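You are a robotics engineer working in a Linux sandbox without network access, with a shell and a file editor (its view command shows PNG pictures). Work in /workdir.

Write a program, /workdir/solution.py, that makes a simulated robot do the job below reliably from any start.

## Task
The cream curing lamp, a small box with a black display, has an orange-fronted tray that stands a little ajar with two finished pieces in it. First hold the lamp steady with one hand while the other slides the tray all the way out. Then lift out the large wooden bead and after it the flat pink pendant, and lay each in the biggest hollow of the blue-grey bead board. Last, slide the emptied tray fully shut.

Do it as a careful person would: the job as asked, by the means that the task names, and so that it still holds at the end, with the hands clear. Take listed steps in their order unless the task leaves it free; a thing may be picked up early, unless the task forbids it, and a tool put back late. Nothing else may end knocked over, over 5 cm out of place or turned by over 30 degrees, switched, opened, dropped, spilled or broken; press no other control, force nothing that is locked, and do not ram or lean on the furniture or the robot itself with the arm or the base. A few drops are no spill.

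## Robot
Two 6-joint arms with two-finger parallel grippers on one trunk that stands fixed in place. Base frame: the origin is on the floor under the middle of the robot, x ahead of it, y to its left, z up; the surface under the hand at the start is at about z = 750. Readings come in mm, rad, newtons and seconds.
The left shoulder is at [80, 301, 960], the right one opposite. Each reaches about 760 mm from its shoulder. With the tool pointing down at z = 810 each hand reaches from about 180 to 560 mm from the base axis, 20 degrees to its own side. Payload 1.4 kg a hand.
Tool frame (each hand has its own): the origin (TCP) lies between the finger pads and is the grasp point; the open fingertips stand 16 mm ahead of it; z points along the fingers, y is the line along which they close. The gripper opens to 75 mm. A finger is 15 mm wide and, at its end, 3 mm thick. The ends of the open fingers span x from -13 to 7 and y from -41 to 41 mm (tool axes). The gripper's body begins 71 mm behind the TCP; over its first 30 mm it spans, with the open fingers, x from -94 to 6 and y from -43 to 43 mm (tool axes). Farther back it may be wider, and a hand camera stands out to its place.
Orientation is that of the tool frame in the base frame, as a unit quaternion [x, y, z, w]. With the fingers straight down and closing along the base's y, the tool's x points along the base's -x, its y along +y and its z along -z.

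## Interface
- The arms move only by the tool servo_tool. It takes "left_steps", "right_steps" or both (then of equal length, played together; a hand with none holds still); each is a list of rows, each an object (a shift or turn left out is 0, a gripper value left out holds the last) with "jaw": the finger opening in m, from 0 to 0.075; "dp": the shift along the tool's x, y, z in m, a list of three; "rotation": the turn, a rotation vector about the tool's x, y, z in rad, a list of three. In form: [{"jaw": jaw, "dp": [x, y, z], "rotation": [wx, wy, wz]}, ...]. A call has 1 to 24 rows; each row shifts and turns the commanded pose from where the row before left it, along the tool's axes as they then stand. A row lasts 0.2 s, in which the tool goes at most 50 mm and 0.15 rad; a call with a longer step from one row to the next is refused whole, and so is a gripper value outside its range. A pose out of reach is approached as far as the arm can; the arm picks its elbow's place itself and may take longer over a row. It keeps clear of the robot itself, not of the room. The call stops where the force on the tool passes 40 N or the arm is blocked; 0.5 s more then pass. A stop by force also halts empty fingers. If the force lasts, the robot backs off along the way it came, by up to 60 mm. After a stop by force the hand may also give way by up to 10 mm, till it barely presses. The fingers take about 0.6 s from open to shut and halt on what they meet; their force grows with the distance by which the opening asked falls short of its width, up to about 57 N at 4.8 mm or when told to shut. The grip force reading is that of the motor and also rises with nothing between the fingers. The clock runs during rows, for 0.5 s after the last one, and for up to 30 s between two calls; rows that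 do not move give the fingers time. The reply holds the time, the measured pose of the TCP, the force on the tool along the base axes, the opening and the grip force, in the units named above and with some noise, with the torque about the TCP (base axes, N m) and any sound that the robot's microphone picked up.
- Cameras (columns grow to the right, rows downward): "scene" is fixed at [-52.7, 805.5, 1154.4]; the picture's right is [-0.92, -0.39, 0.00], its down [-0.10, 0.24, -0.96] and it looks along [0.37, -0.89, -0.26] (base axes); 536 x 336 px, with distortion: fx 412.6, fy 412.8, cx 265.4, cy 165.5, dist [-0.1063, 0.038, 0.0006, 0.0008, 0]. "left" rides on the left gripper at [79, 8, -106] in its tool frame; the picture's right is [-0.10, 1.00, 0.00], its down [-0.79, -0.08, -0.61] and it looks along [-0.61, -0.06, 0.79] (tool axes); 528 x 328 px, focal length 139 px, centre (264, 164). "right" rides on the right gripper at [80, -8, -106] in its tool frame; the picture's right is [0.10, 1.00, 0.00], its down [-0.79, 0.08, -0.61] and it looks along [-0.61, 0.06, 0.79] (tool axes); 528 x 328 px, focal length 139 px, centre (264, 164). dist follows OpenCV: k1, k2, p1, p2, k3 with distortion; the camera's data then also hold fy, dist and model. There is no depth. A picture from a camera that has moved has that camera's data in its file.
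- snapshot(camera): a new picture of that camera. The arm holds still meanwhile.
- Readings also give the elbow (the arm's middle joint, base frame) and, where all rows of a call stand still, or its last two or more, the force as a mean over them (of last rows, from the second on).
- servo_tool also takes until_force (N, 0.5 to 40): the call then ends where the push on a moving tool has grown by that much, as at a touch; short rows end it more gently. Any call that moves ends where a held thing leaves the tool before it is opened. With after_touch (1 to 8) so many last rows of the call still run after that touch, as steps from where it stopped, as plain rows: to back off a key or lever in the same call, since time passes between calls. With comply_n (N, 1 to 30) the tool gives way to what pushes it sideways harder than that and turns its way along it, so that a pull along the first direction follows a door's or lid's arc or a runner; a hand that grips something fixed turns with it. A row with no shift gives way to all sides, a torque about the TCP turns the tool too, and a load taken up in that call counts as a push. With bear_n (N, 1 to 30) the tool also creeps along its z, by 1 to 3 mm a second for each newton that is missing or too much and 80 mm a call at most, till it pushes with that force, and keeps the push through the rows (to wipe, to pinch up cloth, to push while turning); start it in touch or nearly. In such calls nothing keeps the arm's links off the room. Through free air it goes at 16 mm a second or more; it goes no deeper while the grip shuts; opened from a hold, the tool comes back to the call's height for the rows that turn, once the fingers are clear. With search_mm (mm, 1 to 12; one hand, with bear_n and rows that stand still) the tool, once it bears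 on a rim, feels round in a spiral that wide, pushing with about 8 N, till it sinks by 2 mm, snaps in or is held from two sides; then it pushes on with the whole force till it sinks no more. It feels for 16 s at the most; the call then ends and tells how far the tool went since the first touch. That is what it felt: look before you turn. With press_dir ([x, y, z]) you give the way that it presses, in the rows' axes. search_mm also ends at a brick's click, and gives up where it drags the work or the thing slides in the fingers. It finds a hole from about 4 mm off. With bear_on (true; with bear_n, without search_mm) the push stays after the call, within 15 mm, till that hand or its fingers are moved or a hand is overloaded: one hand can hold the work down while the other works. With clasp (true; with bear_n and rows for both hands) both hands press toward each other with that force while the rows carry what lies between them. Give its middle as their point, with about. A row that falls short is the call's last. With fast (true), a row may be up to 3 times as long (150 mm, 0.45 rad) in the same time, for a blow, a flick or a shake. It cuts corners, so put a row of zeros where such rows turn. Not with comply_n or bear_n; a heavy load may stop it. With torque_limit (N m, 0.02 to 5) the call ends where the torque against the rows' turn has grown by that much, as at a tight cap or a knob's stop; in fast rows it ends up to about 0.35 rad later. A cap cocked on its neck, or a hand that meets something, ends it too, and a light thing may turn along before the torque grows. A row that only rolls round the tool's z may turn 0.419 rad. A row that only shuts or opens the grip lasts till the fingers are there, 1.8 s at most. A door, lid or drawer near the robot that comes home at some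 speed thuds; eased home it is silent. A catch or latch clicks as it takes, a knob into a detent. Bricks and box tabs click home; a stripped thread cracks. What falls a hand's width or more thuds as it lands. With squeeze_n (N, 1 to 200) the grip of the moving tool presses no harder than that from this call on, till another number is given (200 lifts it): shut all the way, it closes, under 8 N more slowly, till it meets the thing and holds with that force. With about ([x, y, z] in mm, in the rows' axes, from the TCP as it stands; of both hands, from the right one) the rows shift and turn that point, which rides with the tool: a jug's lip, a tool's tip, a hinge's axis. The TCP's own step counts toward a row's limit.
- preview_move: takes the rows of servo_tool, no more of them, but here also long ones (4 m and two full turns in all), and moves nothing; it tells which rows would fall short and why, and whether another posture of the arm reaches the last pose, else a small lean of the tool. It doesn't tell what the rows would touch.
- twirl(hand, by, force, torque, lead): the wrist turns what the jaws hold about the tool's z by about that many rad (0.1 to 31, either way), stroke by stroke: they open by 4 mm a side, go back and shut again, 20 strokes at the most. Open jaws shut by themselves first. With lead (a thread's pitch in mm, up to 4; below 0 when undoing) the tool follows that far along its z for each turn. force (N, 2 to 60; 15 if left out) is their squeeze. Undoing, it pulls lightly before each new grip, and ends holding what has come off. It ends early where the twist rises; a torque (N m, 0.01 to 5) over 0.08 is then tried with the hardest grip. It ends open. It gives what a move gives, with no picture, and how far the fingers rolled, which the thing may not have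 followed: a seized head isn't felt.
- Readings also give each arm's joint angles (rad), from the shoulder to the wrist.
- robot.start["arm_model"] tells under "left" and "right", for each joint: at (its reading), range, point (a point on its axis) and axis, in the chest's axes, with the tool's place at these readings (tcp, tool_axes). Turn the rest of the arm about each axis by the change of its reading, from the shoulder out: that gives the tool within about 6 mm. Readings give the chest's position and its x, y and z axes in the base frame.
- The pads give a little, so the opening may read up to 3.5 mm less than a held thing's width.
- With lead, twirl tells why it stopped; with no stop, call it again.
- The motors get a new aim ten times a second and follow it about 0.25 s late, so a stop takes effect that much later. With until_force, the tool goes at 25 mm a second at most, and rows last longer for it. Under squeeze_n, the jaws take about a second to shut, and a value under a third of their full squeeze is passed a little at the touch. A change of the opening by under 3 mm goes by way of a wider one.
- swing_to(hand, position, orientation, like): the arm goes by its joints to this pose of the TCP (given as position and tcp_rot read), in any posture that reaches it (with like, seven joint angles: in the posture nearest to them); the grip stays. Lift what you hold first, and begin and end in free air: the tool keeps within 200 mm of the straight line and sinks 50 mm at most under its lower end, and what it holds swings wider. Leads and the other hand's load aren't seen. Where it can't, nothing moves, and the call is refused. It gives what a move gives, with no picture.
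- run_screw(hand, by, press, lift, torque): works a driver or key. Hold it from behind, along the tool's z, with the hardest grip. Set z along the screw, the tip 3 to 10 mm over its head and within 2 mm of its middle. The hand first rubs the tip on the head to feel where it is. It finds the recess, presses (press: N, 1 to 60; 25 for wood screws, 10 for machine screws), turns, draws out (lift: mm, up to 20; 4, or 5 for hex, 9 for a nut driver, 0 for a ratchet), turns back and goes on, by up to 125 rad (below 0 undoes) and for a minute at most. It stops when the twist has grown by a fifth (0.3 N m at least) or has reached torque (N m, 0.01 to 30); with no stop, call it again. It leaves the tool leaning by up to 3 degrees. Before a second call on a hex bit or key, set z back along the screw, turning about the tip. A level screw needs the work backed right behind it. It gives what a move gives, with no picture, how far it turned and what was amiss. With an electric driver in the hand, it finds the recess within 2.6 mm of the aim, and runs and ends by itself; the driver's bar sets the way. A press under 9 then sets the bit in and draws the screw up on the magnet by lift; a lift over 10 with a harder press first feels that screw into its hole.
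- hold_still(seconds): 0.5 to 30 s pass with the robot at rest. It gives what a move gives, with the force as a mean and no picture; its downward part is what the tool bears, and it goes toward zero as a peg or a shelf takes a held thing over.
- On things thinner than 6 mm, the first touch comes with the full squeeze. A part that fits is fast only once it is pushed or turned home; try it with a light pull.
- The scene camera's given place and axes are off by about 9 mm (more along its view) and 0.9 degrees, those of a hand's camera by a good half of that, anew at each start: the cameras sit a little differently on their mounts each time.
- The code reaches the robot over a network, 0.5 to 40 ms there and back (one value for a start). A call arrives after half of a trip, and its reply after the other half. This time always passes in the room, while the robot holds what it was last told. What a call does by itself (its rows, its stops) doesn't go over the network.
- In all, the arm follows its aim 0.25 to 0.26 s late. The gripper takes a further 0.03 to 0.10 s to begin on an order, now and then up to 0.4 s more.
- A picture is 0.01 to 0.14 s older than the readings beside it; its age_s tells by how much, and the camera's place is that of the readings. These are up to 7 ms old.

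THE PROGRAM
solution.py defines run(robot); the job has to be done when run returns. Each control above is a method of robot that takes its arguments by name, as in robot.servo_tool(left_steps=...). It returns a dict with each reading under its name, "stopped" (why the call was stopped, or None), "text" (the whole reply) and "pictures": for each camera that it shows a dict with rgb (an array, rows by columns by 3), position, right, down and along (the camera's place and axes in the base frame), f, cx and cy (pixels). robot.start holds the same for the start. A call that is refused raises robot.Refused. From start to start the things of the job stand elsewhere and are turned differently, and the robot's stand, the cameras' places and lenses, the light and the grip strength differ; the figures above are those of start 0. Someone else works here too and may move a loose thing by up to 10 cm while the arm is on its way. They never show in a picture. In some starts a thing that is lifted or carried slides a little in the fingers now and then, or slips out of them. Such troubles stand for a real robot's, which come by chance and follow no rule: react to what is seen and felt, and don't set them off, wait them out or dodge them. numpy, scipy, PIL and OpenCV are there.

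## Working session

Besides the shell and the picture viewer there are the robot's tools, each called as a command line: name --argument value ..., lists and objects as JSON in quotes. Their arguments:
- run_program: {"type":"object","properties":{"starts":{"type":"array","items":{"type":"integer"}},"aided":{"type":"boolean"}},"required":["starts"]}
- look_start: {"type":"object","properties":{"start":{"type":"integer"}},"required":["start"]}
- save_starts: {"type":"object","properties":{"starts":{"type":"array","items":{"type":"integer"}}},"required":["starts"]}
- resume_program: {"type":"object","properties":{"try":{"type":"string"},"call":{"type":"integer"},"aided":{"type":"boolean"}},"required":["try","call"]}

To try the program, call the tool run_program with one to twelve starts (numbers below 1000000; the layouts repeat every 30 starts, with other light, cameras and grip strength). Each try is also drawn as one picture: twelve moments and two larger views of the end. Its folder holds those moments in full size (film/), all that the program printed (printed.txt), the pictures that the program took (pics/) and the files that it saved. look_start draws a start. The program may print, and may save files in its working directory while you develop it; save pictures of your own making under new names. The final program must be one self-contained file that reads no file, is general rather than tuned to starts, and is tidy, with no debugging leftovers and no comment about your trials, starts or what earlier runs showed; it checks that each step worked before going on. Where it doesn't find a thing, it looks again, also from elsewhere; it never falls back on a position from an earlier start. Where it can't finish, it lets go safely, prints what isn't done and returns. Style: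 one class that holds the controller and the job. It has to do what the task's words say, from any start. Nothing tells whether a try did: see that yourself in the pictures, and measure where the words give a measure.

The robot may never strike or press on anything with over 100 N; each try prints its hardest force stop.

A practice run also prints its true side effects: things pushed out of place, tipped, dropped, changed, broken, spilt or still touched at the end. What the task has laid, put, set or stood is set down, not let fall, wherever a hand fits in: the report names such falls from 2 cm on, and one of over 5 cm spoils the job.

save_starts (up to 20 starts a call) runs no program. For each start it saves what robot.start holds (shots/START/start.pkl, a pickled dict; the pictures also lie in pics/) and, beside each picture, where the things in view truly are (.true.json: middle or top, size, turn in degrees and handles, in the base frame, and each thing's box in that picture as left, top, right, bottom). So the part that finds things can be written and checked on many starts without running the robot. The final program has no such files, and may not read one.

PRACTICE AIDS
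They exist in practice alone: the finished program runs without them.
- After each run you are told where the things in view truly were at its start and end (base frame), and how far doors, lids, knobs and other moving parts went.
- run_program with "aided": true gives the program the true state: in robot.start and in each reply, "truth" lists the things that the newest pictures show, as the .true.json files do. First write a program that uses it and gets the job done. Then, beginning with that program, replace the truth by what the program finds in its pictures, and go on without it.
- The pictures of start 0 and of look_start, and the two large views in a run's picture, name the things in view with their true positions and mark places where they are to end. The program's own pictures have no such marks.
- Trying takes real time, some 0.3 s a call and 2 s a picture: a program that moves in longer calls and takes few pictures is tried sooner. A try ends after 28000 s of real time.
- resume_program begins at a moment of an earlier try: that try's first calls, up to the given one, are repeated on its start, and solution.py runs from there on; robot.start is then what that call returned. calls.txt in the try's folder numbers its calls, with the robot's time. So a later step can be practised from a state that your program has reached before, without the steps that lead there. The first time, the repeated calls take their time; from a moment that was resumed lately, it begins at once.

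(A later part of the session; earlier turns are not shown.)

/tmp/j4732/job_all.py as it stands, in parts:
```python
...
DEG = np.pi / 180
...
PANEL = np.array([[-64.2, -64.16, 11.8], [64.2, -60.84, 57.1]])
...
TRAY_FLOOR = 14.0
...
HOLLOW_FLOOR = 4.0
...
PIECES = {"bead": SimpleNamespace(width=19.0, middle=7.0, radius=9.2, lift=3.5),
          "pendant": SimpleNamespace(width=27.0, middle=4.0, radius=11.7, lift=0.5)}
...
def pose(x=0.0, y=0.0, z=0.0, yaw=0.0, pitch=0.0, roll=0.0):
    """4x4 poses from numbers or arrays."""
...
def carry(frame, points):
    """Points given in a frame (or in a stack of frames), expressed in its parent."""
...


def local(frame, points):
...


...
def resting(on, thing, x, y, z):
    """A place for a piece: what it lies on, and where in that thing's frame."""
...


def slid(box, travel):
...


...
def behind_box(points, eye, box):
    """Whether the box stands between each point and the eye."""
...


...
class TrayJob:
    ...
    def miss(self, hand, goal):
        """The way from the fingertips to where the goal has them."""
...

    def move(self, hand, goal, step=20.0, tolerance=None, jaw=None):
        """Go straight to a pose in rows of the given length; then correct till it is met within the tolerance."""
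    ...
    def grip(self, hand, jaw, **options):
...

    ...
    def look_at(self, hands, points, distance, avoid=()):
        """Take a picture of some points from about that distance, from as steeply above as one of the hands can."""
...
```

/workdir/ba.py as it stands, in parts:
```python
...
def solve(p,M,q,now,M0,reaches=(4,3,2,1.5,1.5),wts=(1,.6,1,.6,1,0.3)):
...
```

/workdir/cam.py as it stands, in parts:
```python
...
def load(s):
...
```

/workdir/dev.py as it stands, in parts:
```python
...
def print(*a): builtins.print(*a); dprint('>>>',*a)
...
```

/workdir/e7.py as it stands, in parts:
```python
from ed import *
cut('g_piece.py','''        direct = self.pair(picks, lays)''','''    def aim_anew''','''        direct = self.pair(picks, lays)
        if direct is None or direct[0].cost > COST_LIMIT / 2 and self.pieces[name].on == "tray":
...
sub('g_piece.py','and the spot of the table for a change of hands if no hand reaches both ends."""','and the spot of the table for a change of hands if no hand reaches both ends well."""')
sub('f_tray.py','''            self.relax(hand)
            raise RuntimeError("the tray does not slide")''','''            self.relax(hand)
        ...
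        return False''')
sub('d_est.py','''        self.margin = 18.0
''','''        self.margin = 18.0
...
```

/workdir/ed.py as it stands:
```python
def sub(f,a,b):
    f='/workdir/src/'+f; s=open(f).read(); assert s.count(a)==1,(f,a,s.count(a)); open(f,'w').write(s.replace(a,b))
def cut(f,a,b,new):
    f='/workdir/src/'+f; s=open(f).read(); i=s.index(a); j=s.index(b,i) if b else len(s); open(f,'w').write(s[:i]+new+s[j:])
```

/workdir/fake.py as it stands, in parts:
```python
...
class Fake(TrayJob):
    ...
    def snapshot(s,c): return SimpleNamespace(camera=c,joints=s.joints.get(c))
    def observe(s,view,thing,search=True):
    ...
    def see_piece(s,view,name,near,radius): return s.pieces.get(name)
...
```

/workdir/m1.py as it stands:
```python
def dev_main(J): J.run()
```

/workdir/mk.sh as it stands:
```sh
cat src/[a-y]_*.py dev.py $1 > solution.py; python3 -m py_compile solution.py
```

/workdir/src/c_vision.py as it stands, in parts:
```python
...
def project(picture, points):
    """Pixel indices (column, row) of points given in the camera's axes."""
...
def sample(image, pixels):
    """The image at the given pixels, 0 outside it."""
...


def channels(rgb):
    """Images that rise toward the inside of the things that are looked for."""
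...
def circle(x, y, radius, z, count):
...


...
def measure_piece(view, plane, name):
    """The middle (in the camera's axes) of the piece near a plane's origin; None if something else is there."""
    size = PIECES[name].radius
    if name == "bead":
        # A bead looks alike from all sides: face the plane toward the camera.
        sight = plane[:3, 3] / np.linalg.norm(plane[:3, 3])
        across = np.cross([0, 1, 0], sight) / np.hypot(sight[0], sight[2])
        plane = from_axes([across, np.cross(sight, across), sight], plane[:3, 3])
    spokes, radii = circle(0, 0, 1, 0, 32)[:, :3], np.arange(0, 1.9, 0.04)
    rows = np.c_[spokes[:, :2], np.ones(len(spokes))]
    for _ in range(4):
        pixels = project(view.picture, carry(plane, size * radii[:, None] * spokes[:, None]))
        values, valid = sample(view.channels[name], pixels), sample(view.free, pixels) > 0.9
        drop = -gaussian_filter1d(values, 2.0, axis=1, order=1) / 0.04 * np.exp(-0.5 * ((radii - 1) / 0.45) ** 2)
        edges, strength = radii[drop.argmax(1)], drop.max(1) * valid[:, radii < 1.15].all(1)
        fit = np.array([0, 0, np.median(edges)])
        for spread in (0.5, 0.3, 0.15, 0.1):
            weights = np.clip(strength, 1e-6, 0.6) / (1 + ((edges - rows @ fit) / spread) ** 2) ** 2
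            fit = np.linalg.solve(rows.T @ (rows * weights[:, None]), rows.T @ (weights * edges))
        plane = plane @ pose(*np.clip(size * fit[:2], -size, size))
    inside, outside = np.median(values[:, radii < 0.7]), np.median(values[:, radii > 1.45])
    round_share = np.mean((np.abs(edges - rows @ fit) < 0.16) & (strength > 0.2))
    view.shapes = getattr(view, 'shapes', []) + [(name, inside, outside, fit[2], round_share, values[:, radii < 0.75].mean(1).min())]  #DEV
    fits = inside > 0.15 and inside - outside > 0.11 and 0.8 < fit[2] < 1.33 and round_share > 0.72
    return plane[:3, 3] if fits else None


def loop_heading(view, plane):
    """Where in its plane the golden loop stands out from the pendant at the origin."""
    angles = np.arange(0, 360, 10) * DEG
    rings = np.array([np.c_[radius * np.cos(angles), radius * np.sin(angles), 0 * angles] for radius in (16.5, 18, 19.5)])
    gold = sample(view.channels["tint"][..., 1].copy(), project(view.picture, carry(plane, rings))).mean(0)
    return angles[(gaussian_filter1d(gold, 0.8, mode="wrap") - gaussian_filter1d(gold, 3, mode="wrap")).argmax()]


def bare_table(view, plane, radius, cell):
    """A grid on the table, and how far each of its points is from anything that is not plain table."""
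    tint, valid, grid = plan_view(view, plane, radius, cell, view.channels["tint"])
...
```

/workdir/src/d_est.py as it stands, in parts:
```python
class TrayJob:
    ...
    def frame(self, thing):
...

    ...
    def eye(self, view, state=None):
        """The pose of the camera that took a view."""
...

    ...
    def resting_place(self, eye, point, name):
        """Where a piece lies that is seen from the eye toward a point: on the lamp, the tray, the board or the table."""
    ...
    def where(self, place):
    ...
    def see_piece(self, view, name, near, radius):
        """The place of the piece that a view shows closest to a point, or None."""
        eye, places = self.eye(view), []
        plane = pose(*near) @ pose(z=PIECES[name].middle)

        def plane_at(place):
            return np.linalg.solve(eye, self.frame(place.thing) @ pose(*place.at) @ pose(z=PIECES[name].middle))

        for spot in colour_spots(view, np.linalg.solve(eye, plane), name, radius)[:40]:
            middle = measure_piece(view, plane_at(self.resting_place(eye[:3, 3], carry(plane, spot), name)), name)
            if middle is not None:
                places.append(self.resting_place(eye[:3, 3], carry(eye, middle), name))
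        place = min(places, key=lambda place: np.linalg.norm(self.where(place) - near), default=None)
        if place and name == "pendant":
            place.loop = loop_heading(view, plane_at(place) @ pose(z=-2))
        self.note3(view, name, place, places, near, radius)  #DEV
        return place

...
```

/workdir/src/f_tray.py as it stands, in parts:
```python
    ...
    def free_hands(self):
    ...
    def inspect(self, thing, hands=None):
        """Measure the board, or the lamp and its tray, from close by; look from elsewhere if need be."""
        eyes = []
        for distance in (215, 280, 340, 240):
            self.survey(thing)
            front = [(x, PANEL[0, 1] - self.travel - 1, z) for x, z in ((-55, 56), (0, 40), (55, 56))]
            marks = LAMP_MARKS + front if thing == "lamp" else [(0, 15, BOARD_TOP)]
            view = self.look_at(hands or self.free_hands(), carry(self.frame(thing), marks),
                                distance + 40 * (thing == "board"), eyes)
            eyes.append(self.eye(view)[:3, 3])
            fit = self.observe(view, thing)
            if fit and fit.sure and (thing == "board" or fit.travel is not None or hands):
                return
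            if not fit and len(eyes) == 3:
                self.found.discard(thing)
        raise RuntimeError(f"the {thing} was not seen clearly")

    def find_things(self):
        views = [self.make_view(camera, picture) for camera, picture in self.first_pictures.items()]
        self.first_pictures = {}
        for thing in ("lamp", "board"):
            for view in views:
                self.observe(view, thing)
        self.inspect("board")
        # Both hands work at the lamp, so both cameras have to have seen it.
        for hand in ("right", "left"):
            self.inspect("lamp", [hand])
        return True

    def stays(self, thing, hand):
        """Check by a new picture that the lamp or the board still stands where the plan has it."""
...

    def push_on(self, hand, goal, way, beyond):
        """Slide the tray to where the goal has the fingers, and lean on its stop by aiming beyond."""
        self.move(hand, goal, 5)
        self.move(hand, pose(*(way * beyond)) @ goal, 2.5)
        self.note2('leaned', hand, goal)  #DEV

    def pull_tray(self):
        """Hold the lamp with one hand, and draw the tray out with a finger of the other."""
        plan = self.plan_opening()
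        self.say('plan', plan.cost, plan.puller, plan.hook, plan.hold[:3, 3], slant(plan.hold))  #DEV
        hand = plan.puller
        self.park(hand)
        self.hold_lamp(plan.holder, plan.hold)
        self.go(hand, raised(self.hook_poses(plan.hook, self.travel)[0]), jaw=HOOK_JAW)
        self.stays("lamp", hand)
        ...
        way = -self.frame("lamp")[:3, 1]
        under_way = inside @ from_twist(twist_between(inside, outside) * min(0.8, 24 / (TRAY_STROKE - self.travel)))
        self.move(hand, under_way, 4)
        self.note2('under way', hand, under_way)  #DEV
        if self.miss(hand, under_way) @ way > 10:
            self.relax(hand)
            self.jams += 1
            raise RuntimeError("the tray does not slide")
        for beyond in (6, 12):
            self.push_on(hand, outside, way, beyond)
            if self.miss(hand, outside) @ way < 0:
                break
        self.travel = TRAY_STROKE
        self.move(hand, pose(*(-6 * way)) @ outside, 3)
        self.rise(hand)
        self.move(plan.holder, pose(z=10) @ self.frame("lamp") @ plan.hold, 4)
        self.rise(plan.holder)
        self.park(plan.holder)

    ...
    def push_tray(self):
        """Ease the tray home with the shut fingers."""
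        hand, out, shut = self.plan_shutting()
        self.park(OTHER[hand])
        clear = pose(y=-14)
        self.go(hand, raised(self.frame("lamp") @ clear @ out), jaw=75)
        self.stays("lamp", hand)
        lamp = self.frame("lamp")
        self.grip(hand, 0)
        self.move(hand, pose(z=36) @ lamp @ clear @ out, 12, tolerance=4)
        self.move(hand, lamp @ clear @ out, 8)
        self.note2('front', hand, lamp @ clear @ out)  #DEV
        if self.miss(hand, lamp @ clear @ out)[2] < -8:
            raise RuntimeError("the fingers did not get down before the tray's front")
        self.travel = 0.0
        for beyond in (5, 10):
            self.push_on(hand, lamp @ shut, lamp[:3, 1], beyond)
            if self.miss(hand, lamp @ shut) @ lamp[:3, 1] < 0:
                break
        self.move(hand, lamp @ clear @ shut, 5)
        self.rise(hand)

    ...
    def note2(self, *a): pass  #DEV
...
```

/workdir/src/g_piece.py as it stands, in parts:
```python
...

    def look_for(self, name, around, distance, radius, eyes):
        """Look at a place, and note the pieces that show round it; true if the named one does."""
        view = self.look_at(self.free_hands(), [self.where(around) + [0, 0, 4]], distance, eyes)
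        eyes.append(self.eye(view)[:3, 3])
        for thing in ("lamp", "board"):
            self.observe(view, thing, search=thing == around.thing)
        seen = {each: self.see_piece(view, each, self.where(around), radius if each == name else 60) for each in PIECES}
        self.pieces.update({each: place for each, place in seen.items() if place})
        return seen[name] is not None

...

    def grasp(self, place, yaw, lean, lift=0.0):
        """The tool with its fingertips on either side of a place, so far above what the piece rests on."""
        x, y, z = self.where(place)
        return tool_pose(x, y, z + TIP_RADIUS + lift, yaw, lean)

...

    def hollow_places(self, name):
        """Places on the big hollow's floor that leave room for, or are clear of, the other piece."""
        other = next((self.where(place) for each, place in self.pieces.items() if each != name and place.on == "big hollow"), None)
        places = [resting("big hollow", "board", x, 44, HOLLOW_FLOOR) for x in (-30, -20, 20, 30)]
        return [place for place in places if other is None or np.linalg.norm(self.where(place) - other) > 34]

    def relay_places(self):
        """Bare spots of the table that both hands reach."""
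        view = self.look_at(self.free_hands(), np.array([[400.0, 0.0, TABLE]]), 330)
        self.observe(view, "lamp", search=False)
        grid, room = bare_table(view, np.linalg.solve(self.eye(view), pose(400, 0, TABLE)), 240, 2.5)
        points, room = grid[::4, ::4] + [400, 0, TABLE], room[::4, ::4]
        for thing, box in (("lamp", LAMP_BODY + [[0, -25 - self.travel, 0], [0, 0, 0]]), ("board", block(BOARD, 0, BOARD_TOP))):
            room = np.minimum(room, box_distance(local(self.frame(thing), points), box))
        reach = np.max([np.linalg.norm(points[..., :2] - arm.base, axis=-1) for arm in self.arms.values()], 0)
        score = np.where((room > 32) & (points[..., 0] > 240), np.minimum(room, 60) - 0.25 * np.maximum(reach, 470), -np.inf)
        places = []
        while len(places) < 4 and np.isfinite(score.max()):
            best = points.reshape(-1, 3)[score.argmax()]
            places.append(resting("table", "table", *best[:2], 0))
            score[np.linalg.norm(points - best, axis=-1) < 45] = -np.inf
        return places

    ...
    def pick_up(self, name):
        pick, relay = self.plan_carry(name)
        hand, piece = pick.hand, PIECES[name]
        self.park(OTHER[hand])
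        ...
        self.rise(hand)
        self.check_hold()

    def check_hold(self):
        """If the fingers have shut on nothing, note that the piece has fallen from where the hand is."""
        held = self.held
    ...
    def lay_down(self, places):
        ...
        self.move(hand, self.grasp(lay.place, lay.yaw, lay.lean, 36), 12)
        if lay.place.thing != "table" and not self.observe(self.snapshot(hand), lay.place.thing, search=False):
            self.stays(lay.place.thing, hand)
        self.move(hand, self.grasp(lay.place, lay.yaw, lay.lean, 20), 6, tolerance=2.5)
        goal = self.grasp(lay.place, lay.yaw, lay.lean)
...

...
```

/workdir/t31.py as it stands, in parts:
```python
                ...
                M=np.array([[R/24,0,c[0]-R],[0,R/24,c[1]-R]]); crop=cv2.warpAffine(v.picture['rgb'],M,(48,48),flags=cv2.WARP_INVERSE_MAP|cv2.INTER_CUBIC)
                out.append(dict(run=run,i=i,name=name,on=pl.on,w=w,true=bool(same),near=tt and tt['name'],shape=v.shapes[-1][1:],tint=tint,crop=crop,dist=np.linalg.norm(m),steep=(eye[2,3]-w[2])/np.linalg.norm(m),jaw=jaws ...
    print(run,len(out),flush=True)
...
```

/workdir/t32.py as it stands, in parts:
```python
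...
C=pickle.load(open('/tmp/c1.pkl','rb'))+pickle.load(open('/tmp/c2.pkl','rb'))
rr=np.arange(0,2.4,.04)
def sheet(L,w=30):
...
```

```bash
cd /workdir && cat > e8.py <<'EOF'
from ed import *
cut('c_vision.py','''    spokes, radii = circle(0, 0, 1, 0, 32)''','''def loop_heading''','''    spokes, radii = circle(0, 0, 1, 0, 32)[:, :3], np.arange(0, 1.9, 0.04)
    x, y = spokes[:, :2].T
    # The outline's terms: shift, radius, and the oval look of a tilted piece.
    rows, stiffness = np.c_[x, y, 1 + 0 * x, x * x - y * y, 2 * x * y], np.diag([0, 0, 0, 0.6, 0.6])
    for _ in range(4):
        pixels = project(view.picture, carry(plane, size * radii[:, None] * spokes[:, None]))
        values, valid = sample(view.channels[name], pixels), sample(view.free, pixels) > 0.9
        drop = -gaussian_filter1d(values, 2.0, axis=1, order=1) / 0.04 * np.exp(-0.5 * ((radii - 1) / 0.45) ** 2)
        edges, strength = radii[drop.argmax(1)], drop.max(1) * valid[:, radii < 1.15].all(1)
        fit = np.array([0, 0, np.median(edges), 0, 0])
        for spread in (0.5, 0.3, 0.15, 0.1):
            weights = np.clip(strength, 1e-6, 0.6) / (1 + ((edges - rows @ fit) / spread) ** 2) ** 2
            fit = np.linalg.solve(rows.T @ (rows * weights[:, None]) + stiffness, rows.T @ (weights * edges))
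        plane = plane @ pose(*np.clip(size * fit[:2], -size, size))
    oval = np.hypot(*fit[3:])
    inner, outer = radii < 0.7 - oval, radii > 1.45
    inside, outside = np.median(values[:, inner]), np.median(values[:, outer])
    on_outline = np.mean((np.abs(edges - rows @ fit) < 0.16) & (strength > 0.2))
    tint = sample(view.channels["tint"], pixels)
    red, shading = np.median(tint[:, inner, 0]) if inner.any() else 0.0, tint[:, inner, 2].std()
    view.shapes = getattr(view, 'shapes', []) + [(name, inside, outside, fit[2], on_outline, oval, red, shading)]  #DEV
    shape = 0.85 < fit[2] + oval < 1.4 and oval < 0.4 and on_outline > 0.72
    colour = inside > 0.15 and inside - outside > 0.11 and red < 0.35 and np.mean(tint[:, outer, 0] < 0.09) > 0.4
    # Wood is shaded and reddish; resin is even.
    surface = red + min(shading, 0.2) / 2 > 0.16 if name == "bead" else shading < 0.12
    return plane[:3, 3] if shape and colour and surface else None


''')
sub('c_vision.py','''    oval = np.hypot(*fit[3:])
    inner, outer = radii < 0.7 - oval, radii > 1.45''','''    oval = np.hypot(*fit[3:])
    inner, outer = radii < max(0.7 - oval, 0.3), radii > 1.45''')
sub('c_vision.py','np.median(tint[:, inner, 0]) if inner.any() else 0.0,','np.median(tint[:, inner, 0]),')
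EOF
python3 e8.py
(python3 t31.py /tmp/c1.pkl 017_start0 017_start1 017_start20 017_start27 018_start3 018_start4 018_start7 > /tmp/a.txt 2>&1 & python3 t31.py /tmp/c2.pkl 018_start6 018_start8 018_start9 018_start10 018_start11 > /tmp/b.txt 2>&1; wait); tail -1 /tmp/a.txt /tmp/b.txt 2>/dev/null; python3 t32.py | grep -v "^[0-9]"
```

```text
bead True 171
bead False 89
pendant True 162
pendant False 22
```

View /tmp/a.png

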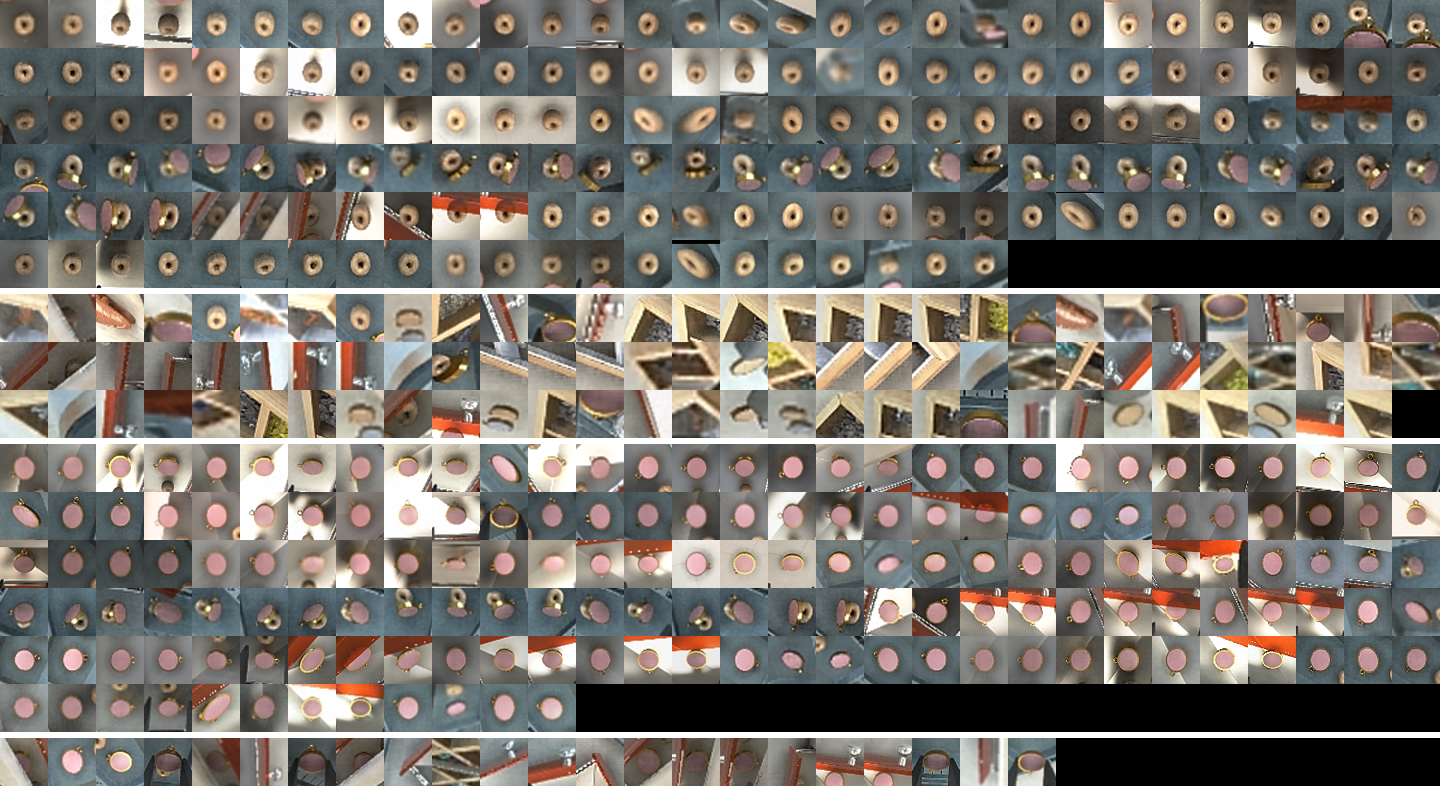

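```bash
cd /workdir && cat > e9.py <<'EOF'
from ed import *
sub('c_vision.py','np.diag([0, 0, 0, 0.6, 0.6])','np.diag([0, 0, 0, 1, 1]) * (99 if name == "bead" else 0.6)')
sub('c_vision.py','np.mean(tint[:, outer, 0] < 0.09) > 0.4','np.mean(tint[:, outer, 0] < 0.09) > 0.55')
sub('c_vision.py','shape = 0.85 < fit[2] + oval < 1.4 and oval < 0.4 and on_outline > 0.72','shape = 0.9 < fit[2] + oval < 1.4 and oval < 0.4 and on_outline > 0.72')
sub('d_est.py','''            if middle is not None:
                places.append(self.resting_place(eye[:3, 3], carry(eye, middle), name))
''','''            if middle is not None:
                place = self.resting_place(eye[:3, 3], carry(eye, middle), name)
                sight = local(self.frame("lamp"), [self.where(place) + [0, 0, PIECES[name].middle], eye[:3, 3]])
                # Seen through the orange front, anything has the colour of a piece.
                if not behind_box(*sight, slid(PANEL, self.travel) + [[-2], [2]]):
                    places.append(place)
''')
EOF
python3 e9.py; sed -i 's/+\[\[-3\],\[3\]\]/+[[-2],[2]]/' t31.py; sed -i "s/^rr=np.arange(0,2.4,.04)/C=[c for c in C if not c['panel']]; rr=np.arange(0,2.4,.04)/" t32.py
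(python3 t31.py /tmp/c1.pkl 017_start0 017_start1 017_start20 017_start27 018_start3 018_start4 018_start7 > /tmp/a.txt 2>&1 & python3 t31.py /tmp/c2.pkl 018_start6 018_start8 018_start9 018_start10 018_start11 > /tmp/b.txt 2>&1; wait); python3 t32.py | grep -v "^[0-9]"; python3 - <<'EOF'
import pickle,numpy as np
np.set_printoptions(precision=2,suppress=True,linewidth=200)
C=pickle.load(open('/tmp/c1.pkl','rb'))+pickle.load(open('/tmp/c2.pkl','rb'))
for c in C:
    if not c['true'] and not c['panel']: print(c['run'][4:],c['i'],c['name'],c['on'],c['near'],np.array(c['shape']),int(c['dist']),'%.2f'%c['steep'],int(c['jaw']))
EOF
```

```text
bead True 153
bead False 13
pendant True 153
pendant False 7
start0 20 bead table resin pendant [0.3  0.08 1.05 0.75 0.   0.13 0.06] 560 0.61 75
start0 197 pendant big hollow resin pendant [ 0.27 -0.1   1.17  1.    0.03  0.23  0.02] 259 1.01 75
start0 226 bead big hollow near bead board big well [ 0.4  -0.1   1.15  1.    0.    0.15  0.21] 223 0.85 75
start0 232 bead big hollow near bead board big well [ 0.43 -0.1   1.15  1.    0.    0.2   0.26] 204 0.86 75
start0 232 pendant big hollow resin pendant [ 0.23 -0.1   0.93  1.    0.01  0.18  0.03] 221 0.80 75
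start20 142 pendant big hollow large wooden bead [ 0.31 -0.07  1.24  0.81  0.05  0.24  0.07] 194 0.79 74
start6 17 bead table resin pendant [0.31 0.04 1.02 0.75 0.   0.14 0.06] 452 0.56 75
start6 209 bead table uv resin lamp plug [ 0.3  -0.02  0.96  0.78  0.    0.11  0.1 ] 431 0.56 74
start6 310 bead table uv resin lamp plug [0.3  0.   0.95 0.88 0.   0.12 0.1 ] 473 0.52 74
start6 377 bead table cleaner lid [ 0.33 -0.06  0.98  0.75  0.    0.17  0.02] 432 0.43 74
start6 553 bead table uv resin lamp plug [ 0.31 -0.01  0.95  0.78  0.    0.12  0.12] 416 0.55 74
start8 127 bead table resin pendant [0.36 0.03 1.34 0.75 0.   0.15 0.02] 357 0.64 74
start10 62 bead table uv lamp tray [ 0.29 -0.03  0.96  0.78  0.    0.15  0.07] 290 1.02 74
start10 93 bead table pouch drawstring [0.55 0.18 0.98 0.75 0.   0.21 0.41] 432 0.50 17
start10 154 pendant board top near bead board [ 0.29 -0.08  1.25  0.84  0.03  0.23  0.04] 177 0.66 74
start11 55 bead table resin pendant [0.32 0.02 1.14 0.91 0.   0.15 0.05] 422 0.65 75
```

View /tmp/a.png

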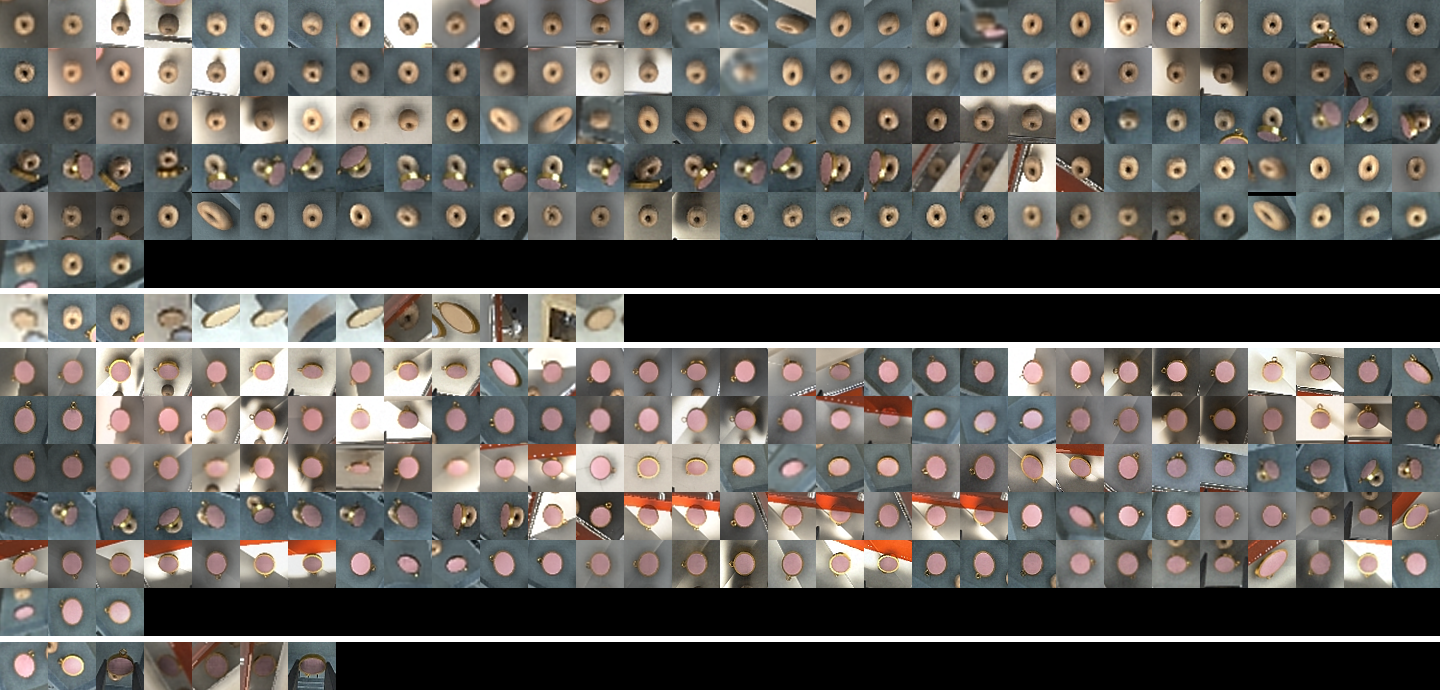

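```bash
cd /workdir && cat > e10.py <<'EOF'
from ed import *
sub('c_vision.py','''    red, shading = np.median(tint[:, inner, 0]), tint[:, inner, 2].std()
''','''    (red, _, light), shading = np.median(tint[:, inner], (0, 1)), tint[:, inner, 2].std()
''')
sub('c_vision.py','''    # Wood is shaded and reddish; resin is even.
    surface = red + min(shading, 0.2) / 2 > 0.16 if''','''    # Wood is reddish, shaded and rather dark; resin is even.
    surface = red + min(shading, 0.2) / 2 - light / 8 > 0.195 if''')
cut('g_piece.py','''    def look_for(self''','''    def grasp(self''','''    def in_tray(self):
        return resting("tray", "lamp", 0, -10 - self.travel, TRAY_FLOOR)

    def see_other(self, view, name):
        """Keep track of the piece that is not the named one, which may have shifted on what it lies on."""
        for other in set(PIECES) - {name}:
            last = self.pieces.get(other, self.in_tray())
            place = self.see_piece(view, other, self.where(last), 90)
            if place and place.on == last.on:
                self.pieces[other] = place

    def look_for(self, name, around, distance, radius, eyes):
        """Look at a place from a new side; where the piece lies if it shows within the radius, else None."""
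        view = self.look_at(self.free_hands(), [self.where(around) + [0, 0, 4]], distance, eyes)
        eyes.append(self.eye(view)[:3, 3])
        for thing in ("lamp", "board"):
            self.observe(view, thing, search=thing == around.thing)
        self.see_other(view, name)
        return self.see_piece(view, name, self.where(around), radius)

    def find_piece(self, name):
        """Look for a piece where it was last, then in the tray and the hollow, then farther and farther round."""
        last, eyes = self.pieces.get(name, self.in_tray()), []
        place = self.look_for(name, last, 200, 70, eyes)
        x, y, _ = self.where(last)
        rings = [(x + out * np.cos(angle), y + out * np.sin(angle)) for out in (150, 320) for angle in np.arange(6) * 60 * DEG]
        for around in [last, self.in_tray(), resting("big hollow", "board", 0, 45, HOLLOW_FLOOR)] + [
                resting("table", "table", x, y, 0) for x, y in rings if 150 < x < 750 and abs(y) < 650]:
            if place is None:
                glimpse = self.look_for(name, around, 270, 200, eyes)
                place = glimpse and self.look_for(name, glimpse, 200, 25, [])
        if place is None:
            raise RuntimeError(f"the {name} was not found")
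        self.pieces[name] = place
        return place

''')
cut('g_piece.py','''    def hollow_places(self''','''    def relay_places''','''    def is_free(self, name, place, room):
        """Whether the other piece is at least that far from a place."""
        return all(np.linalg.norm(self.where(place) - self.where(self.pieces[other])) > room for other in set(self.pieces) - {name})

    def hollow_places(self, name):
        """Places on the big hollow's floor that leave room for, or are clear of, the other piece."""
        spots = [(-30, 44), (-20, 44), (20, 44), (30, 44), (-38, 32), (38, 56), (38, 32), (-38, 56)]
        places = [resting("big hollow", "board", x, y, HOLLOW_FLOOR) for x, y in spots]
        return [place for place in places if self.is_free(name, place, 35)][:4]

''')
sub('g_piece.py','''        if lay.place.thing != "table" and not self.observe(self.snapshot(hand), lay.place.thing, search=False):
            self.stays(lay.place.thing, hand)
''','''        view = self.snapshot(hand)
        if lay.place.thing != "table" and not self.observe(view, lay.place.thing, search=False):
            self.stays(lay.place.thing, hand)
        self.see_other(view, name)
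        if not self.is_free(name, lay.place, 28):
            raise RuntimeError(f"the place for the {name} is taken")
''')
sub('g_piece.py','''        self.check_hold()
        self.grip(hand, PIECES[name].width + 12)''','''        self.check_hold()
        if -self.miss(hand, goal)[2] > self.held.lift + 7:
            raise RuntimeError(f"the {name} has come down on something")
        self.grip(hand, PIECES[name].width + 12)''')
sub('g_piece.py','''        else:
            self.inspect("board")
''','''        else:
            self.see_other(self.inspect("board"), name)
''')
sub('f_tray.py','''fit.travel is not None or hands):
                return
''','''fit.travel is not None or hands):
                return view
''')
sub('f_tray.py','''look from elsewhere if need be."""''','''look from elsewhere if need be; the last view."""''')
sub('f_tray.py','''        for beyond in (5, 10):
            self.push_on(hand, lamp @ shut, lamp[:3, 1], beyond)
            if self.miss(hand, lamp @ shut) @ lamp[:3, 1] < 0:
                break
''','''        self.push_on(hand, lamp @ shut, lamp[:3, 1])
''')
sub('f_tray.py','''        for beyond in (6, 12):
            self.push_on(hand, outside, way, beyond)
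            if self.miss(hand, outside) @ way < 0:
                break
''','''        self.push_on(hand, outside, way)
''')
cut('f_tray.py','''    def push_on(self''','''    def pull_tray''','''    def push_on(self, hand, goal, way):
        """Slide the tray to where the goal has the fingers, and aim ever farther beyond till its stop holds them back."""
        self.move(hand, goal, 5)
        for beyond in (6, 9, 12):
            aim = pose(*(way * beyond)) @ goal
            self.move(hand, aim, 2.5)
            self.note2('leaned', hand, goal)  #DEV
            if 2.5 < self.miss(hand, aim) @ way < 9:
                break

''')
EOF
python3 e10.py; sh mk.sh m1.py; python3 fake.py 6 12
```

```text
6 The job is done.
   calls 91 t201 cpu9 gap 62 frame 79 | plan 0.5 right 0.2; direc right 0.2 0.1 0.0 0.1; direc right 0.9 0.3 0.2 0.3; shut  0.9 left; shut  0.5 right; blind 7
12 The job is done.
   calls 137 t314 cpu12 gap 63 frame 81 | plan 2.7 left 0.6; relay left 0.2 0.2 0.1 0.2; direc right 0.1 0.3 0.1 0.3; relay left 0.9 0.3 0.1 0.3; direc right 0.3 0.4 0.2 0.4; shut  0.5 left; shut  11.2 right; blind 9
```

```bash
cd /workdir && python3 - <<'EOF'
from ed import *
sub('f_tray.py','self.miss(hand, aim) @ way < 9:','self.miss(hand, aim) @ way < beyond + 4:')
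EOF
sh mk.sh m1.py; cat runs/018_start9/calls.txt | sed -n 72,90p | cut -c1-200; python3 - <<'EOF'
import pickle,numpy as np
for run,idx in(('018_start9',(122,124,125,126,127)),):
    log=pickle.load(open(f'/workdir/runs/{run}/log.pkl','rb'))
    for i in idx:
        n,k,r=log[i]; print(i,n,{a:(len(b) if isinstance(b,list) else b) for a,b in k.items()},r.get('right_position'),r.get('right_gripper_width'),r.get('right_grasp_force'))
    print(log[126][2]['text'][:1500])
log=pickle.load(open(f'/workdir/runs/018_start6/log.pkl','rb'))
for i,(n,k,r) in enumerate(log[:70]):
    for t in r.get('truth',[]) or []:
        if t['name']=='large wooden bead': print(i,n,t['centre'],[x['now'] for x in r['truth'] if x['name']=='uv lamp tray'])
EOF
```

```text
72 118.5 s servo_tool
73 120.4 s servo_tool
74 122.2 s servo_tool
75 125.1 s servo_tool
76 127.1 s hold_still
77 128.0 s swing_to
78 131.0 s servo_tool
79 131.0 s snapshot
80 134.4 s servo_tool
81 134.4 s snapshot
82 136.4 s servo_tool
83 136.4 s snapshot
84 138.4 s servo_tool
85 140.9 s servo_tool
86 142.7 s servo_tool
87 143.4 s servo_tool
88 144.2 s servo_tool
89 146.1 s servo_tool
90 147.9 s servo_tool
122 note {'tag': 'pick', 'hand': 'right'} None None None
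124 note {'tag': 'gripped', 'hand': 'right'} None None None
125 servo_tool {'right_steps': 6} [298.0, 12.7, 799.8] 25.5 12.4
126 servo_tool {'right_steps': 8} [298.9, 13.3, 870.9] 6.7 0.0
127 hold_still {'seconds': 1.5} [298.5, 13.8, 870.9] 0.0 3.8
time_s: 125.1
left_position: [245.6, 417.8, 993.0]
left_tcp_rot: [-0.269, 0.961, 0.005, 0.06]
left_contact_force: [0.2, -0.1, -0.1]
left_torque: [-0.02, 0.01, 0.03]
left_gripper_width: 74.5
left_grasp_force: 0.1
left_joint angles: [-0.579, -0.14, 0.0, 1.89, 1.272, 1.545, -0.033]
left_elbow: [45.8, 291.0, 1221.0]
right_position: [298.9, 13.3, 870.9]
right_tcp_rot: [-0.511, 0.848, 0.084, 0.111]
right_contact_force: [-3.2, -4.0, 0.0]
right_torque: [0.03, 0.04, -0.07]
right_gripper_width: 6.7
right_grasp_force: 0.0
right_joint angles: [0.904, 0.447, 0.0, 1.702, 0.724, 1.492, -0.169]
right_elbow: [143.1, -194.1, 1198.0]
right joints allow a turn about the tool's z of: [2.269, -1.92]
chest position: [0.1, -0.1, 959.8]
chest axes: [[1.0, 0.0, 0.0], [0.0, 1.0, 0.0], [0.0, 0.0, 1.0]]
stopped in row 8 (right hand): the held thing left the tool; the commanded pose is now the measured one
0 start [358.0, 131.0, 771.0] [20.0]
7 swing_to [358.0, 131.0, 771.0] [20.0]
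8 servo_tool [358.0, 131.0, 771.0] [20.0]
9 swing_to [358.0, 131.0, 771.0] [20.0]
10 servo_tool [358.0, 131.0, 771.0] [20.0]
11 snapshot [358.0, 131.0, 771.0] [20.0]
13 servo_tool [358.0, 131.0, 771.0] [20.0]
14 snapshot [358.0, 131.0, 771.0] [20.0]
16 servo_tool [358.0, 131.0, 771.0] [20.0]
17 servo_tool [358.0, 131.0, 771.0] [20.0]
18 snapshot [358.0, 131.0, 771.0] [20.0]
20 servo_tool [358.0, 131.0, 771.0] [20.0]
21 snapshot [358.0, 131.0, 771.0] [20.0]
23 servo_tool [358.0, 131.0, 771.0] [20.0]
24 snapshot [358.0, 131.0, 771.0] [20.0]
26 servo_tool [358.0, 131.0, 771.0] [20.0]
27 servo_tool [358.0, 131.0, 771.0] [20.0]
28 servo_tool [358.0, 131.0, 771.0] [20.0]
30 servo_tool [358.0, 131.0, 771.0] [20.0]
31 snapshot [358.0, 131.0, 771.0] [20.0]
33 servo_tool [358.0, 131.0, 771.0] [20.0]
34 snapshot [358.0, 131.0, 771.0] [20.0]
36 servo_tool [358.0, 131.0, 771.0] [20.0]
37 servo_tool [358.0, 131.0, 771.0] [20.0]
38 servo_tool [358.0, 131.0, 771.0] [20.0]
39 servo_tool [358.0, 131.0, 771.0] [20.0]
40 servo_tool [358.0, 131.0, 771.0] [20.0]
41 servo_tool [355.0, 161.0, 771.0] [20.0]
43 servo_tool [354.0, 146.0, 771.0] [34.6]
45 servo_tool [349.0, 90.0, 771.0] [91.2]
46 servo_tool [349.0, 86.0, 771.0] [95.0]
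48 servo_tool [349.0, 86.0, 771.0] [95.0]
49 servo_tool [349.0, 86.0, 771.0] [95.0]
50 servo_tool [349.0, 86.0, 771.0] [95.0]
51 servo_tool [349.0, 86.0, 771.0] [95.0]
52 servo_tool [349.0, 86.0, 771.0] [95.0]
53 servo_tool [349.0, 86.0, 771.0] [95.0]
54 servo_tool [349.0, 86.0, 771.0] [95.0]
55 snapshot [349.0, 86.0, 771.0] [95.0]
57 servo_tool [349.0, 86.0, 771.0] [95.0]
58 snapshot [349.0, 86.0, 771.0] [95.0]
63 servo_tool [349.0, 86.0, 771.0] [95.0]
64 snapshot [349.0, 86.0, 771.0] [95.0]
67 servo_tool [349.0, 86.0, 771.0] [95.0]
68 snapshot [349.0, 86.0, 771.0] [95.0]
```

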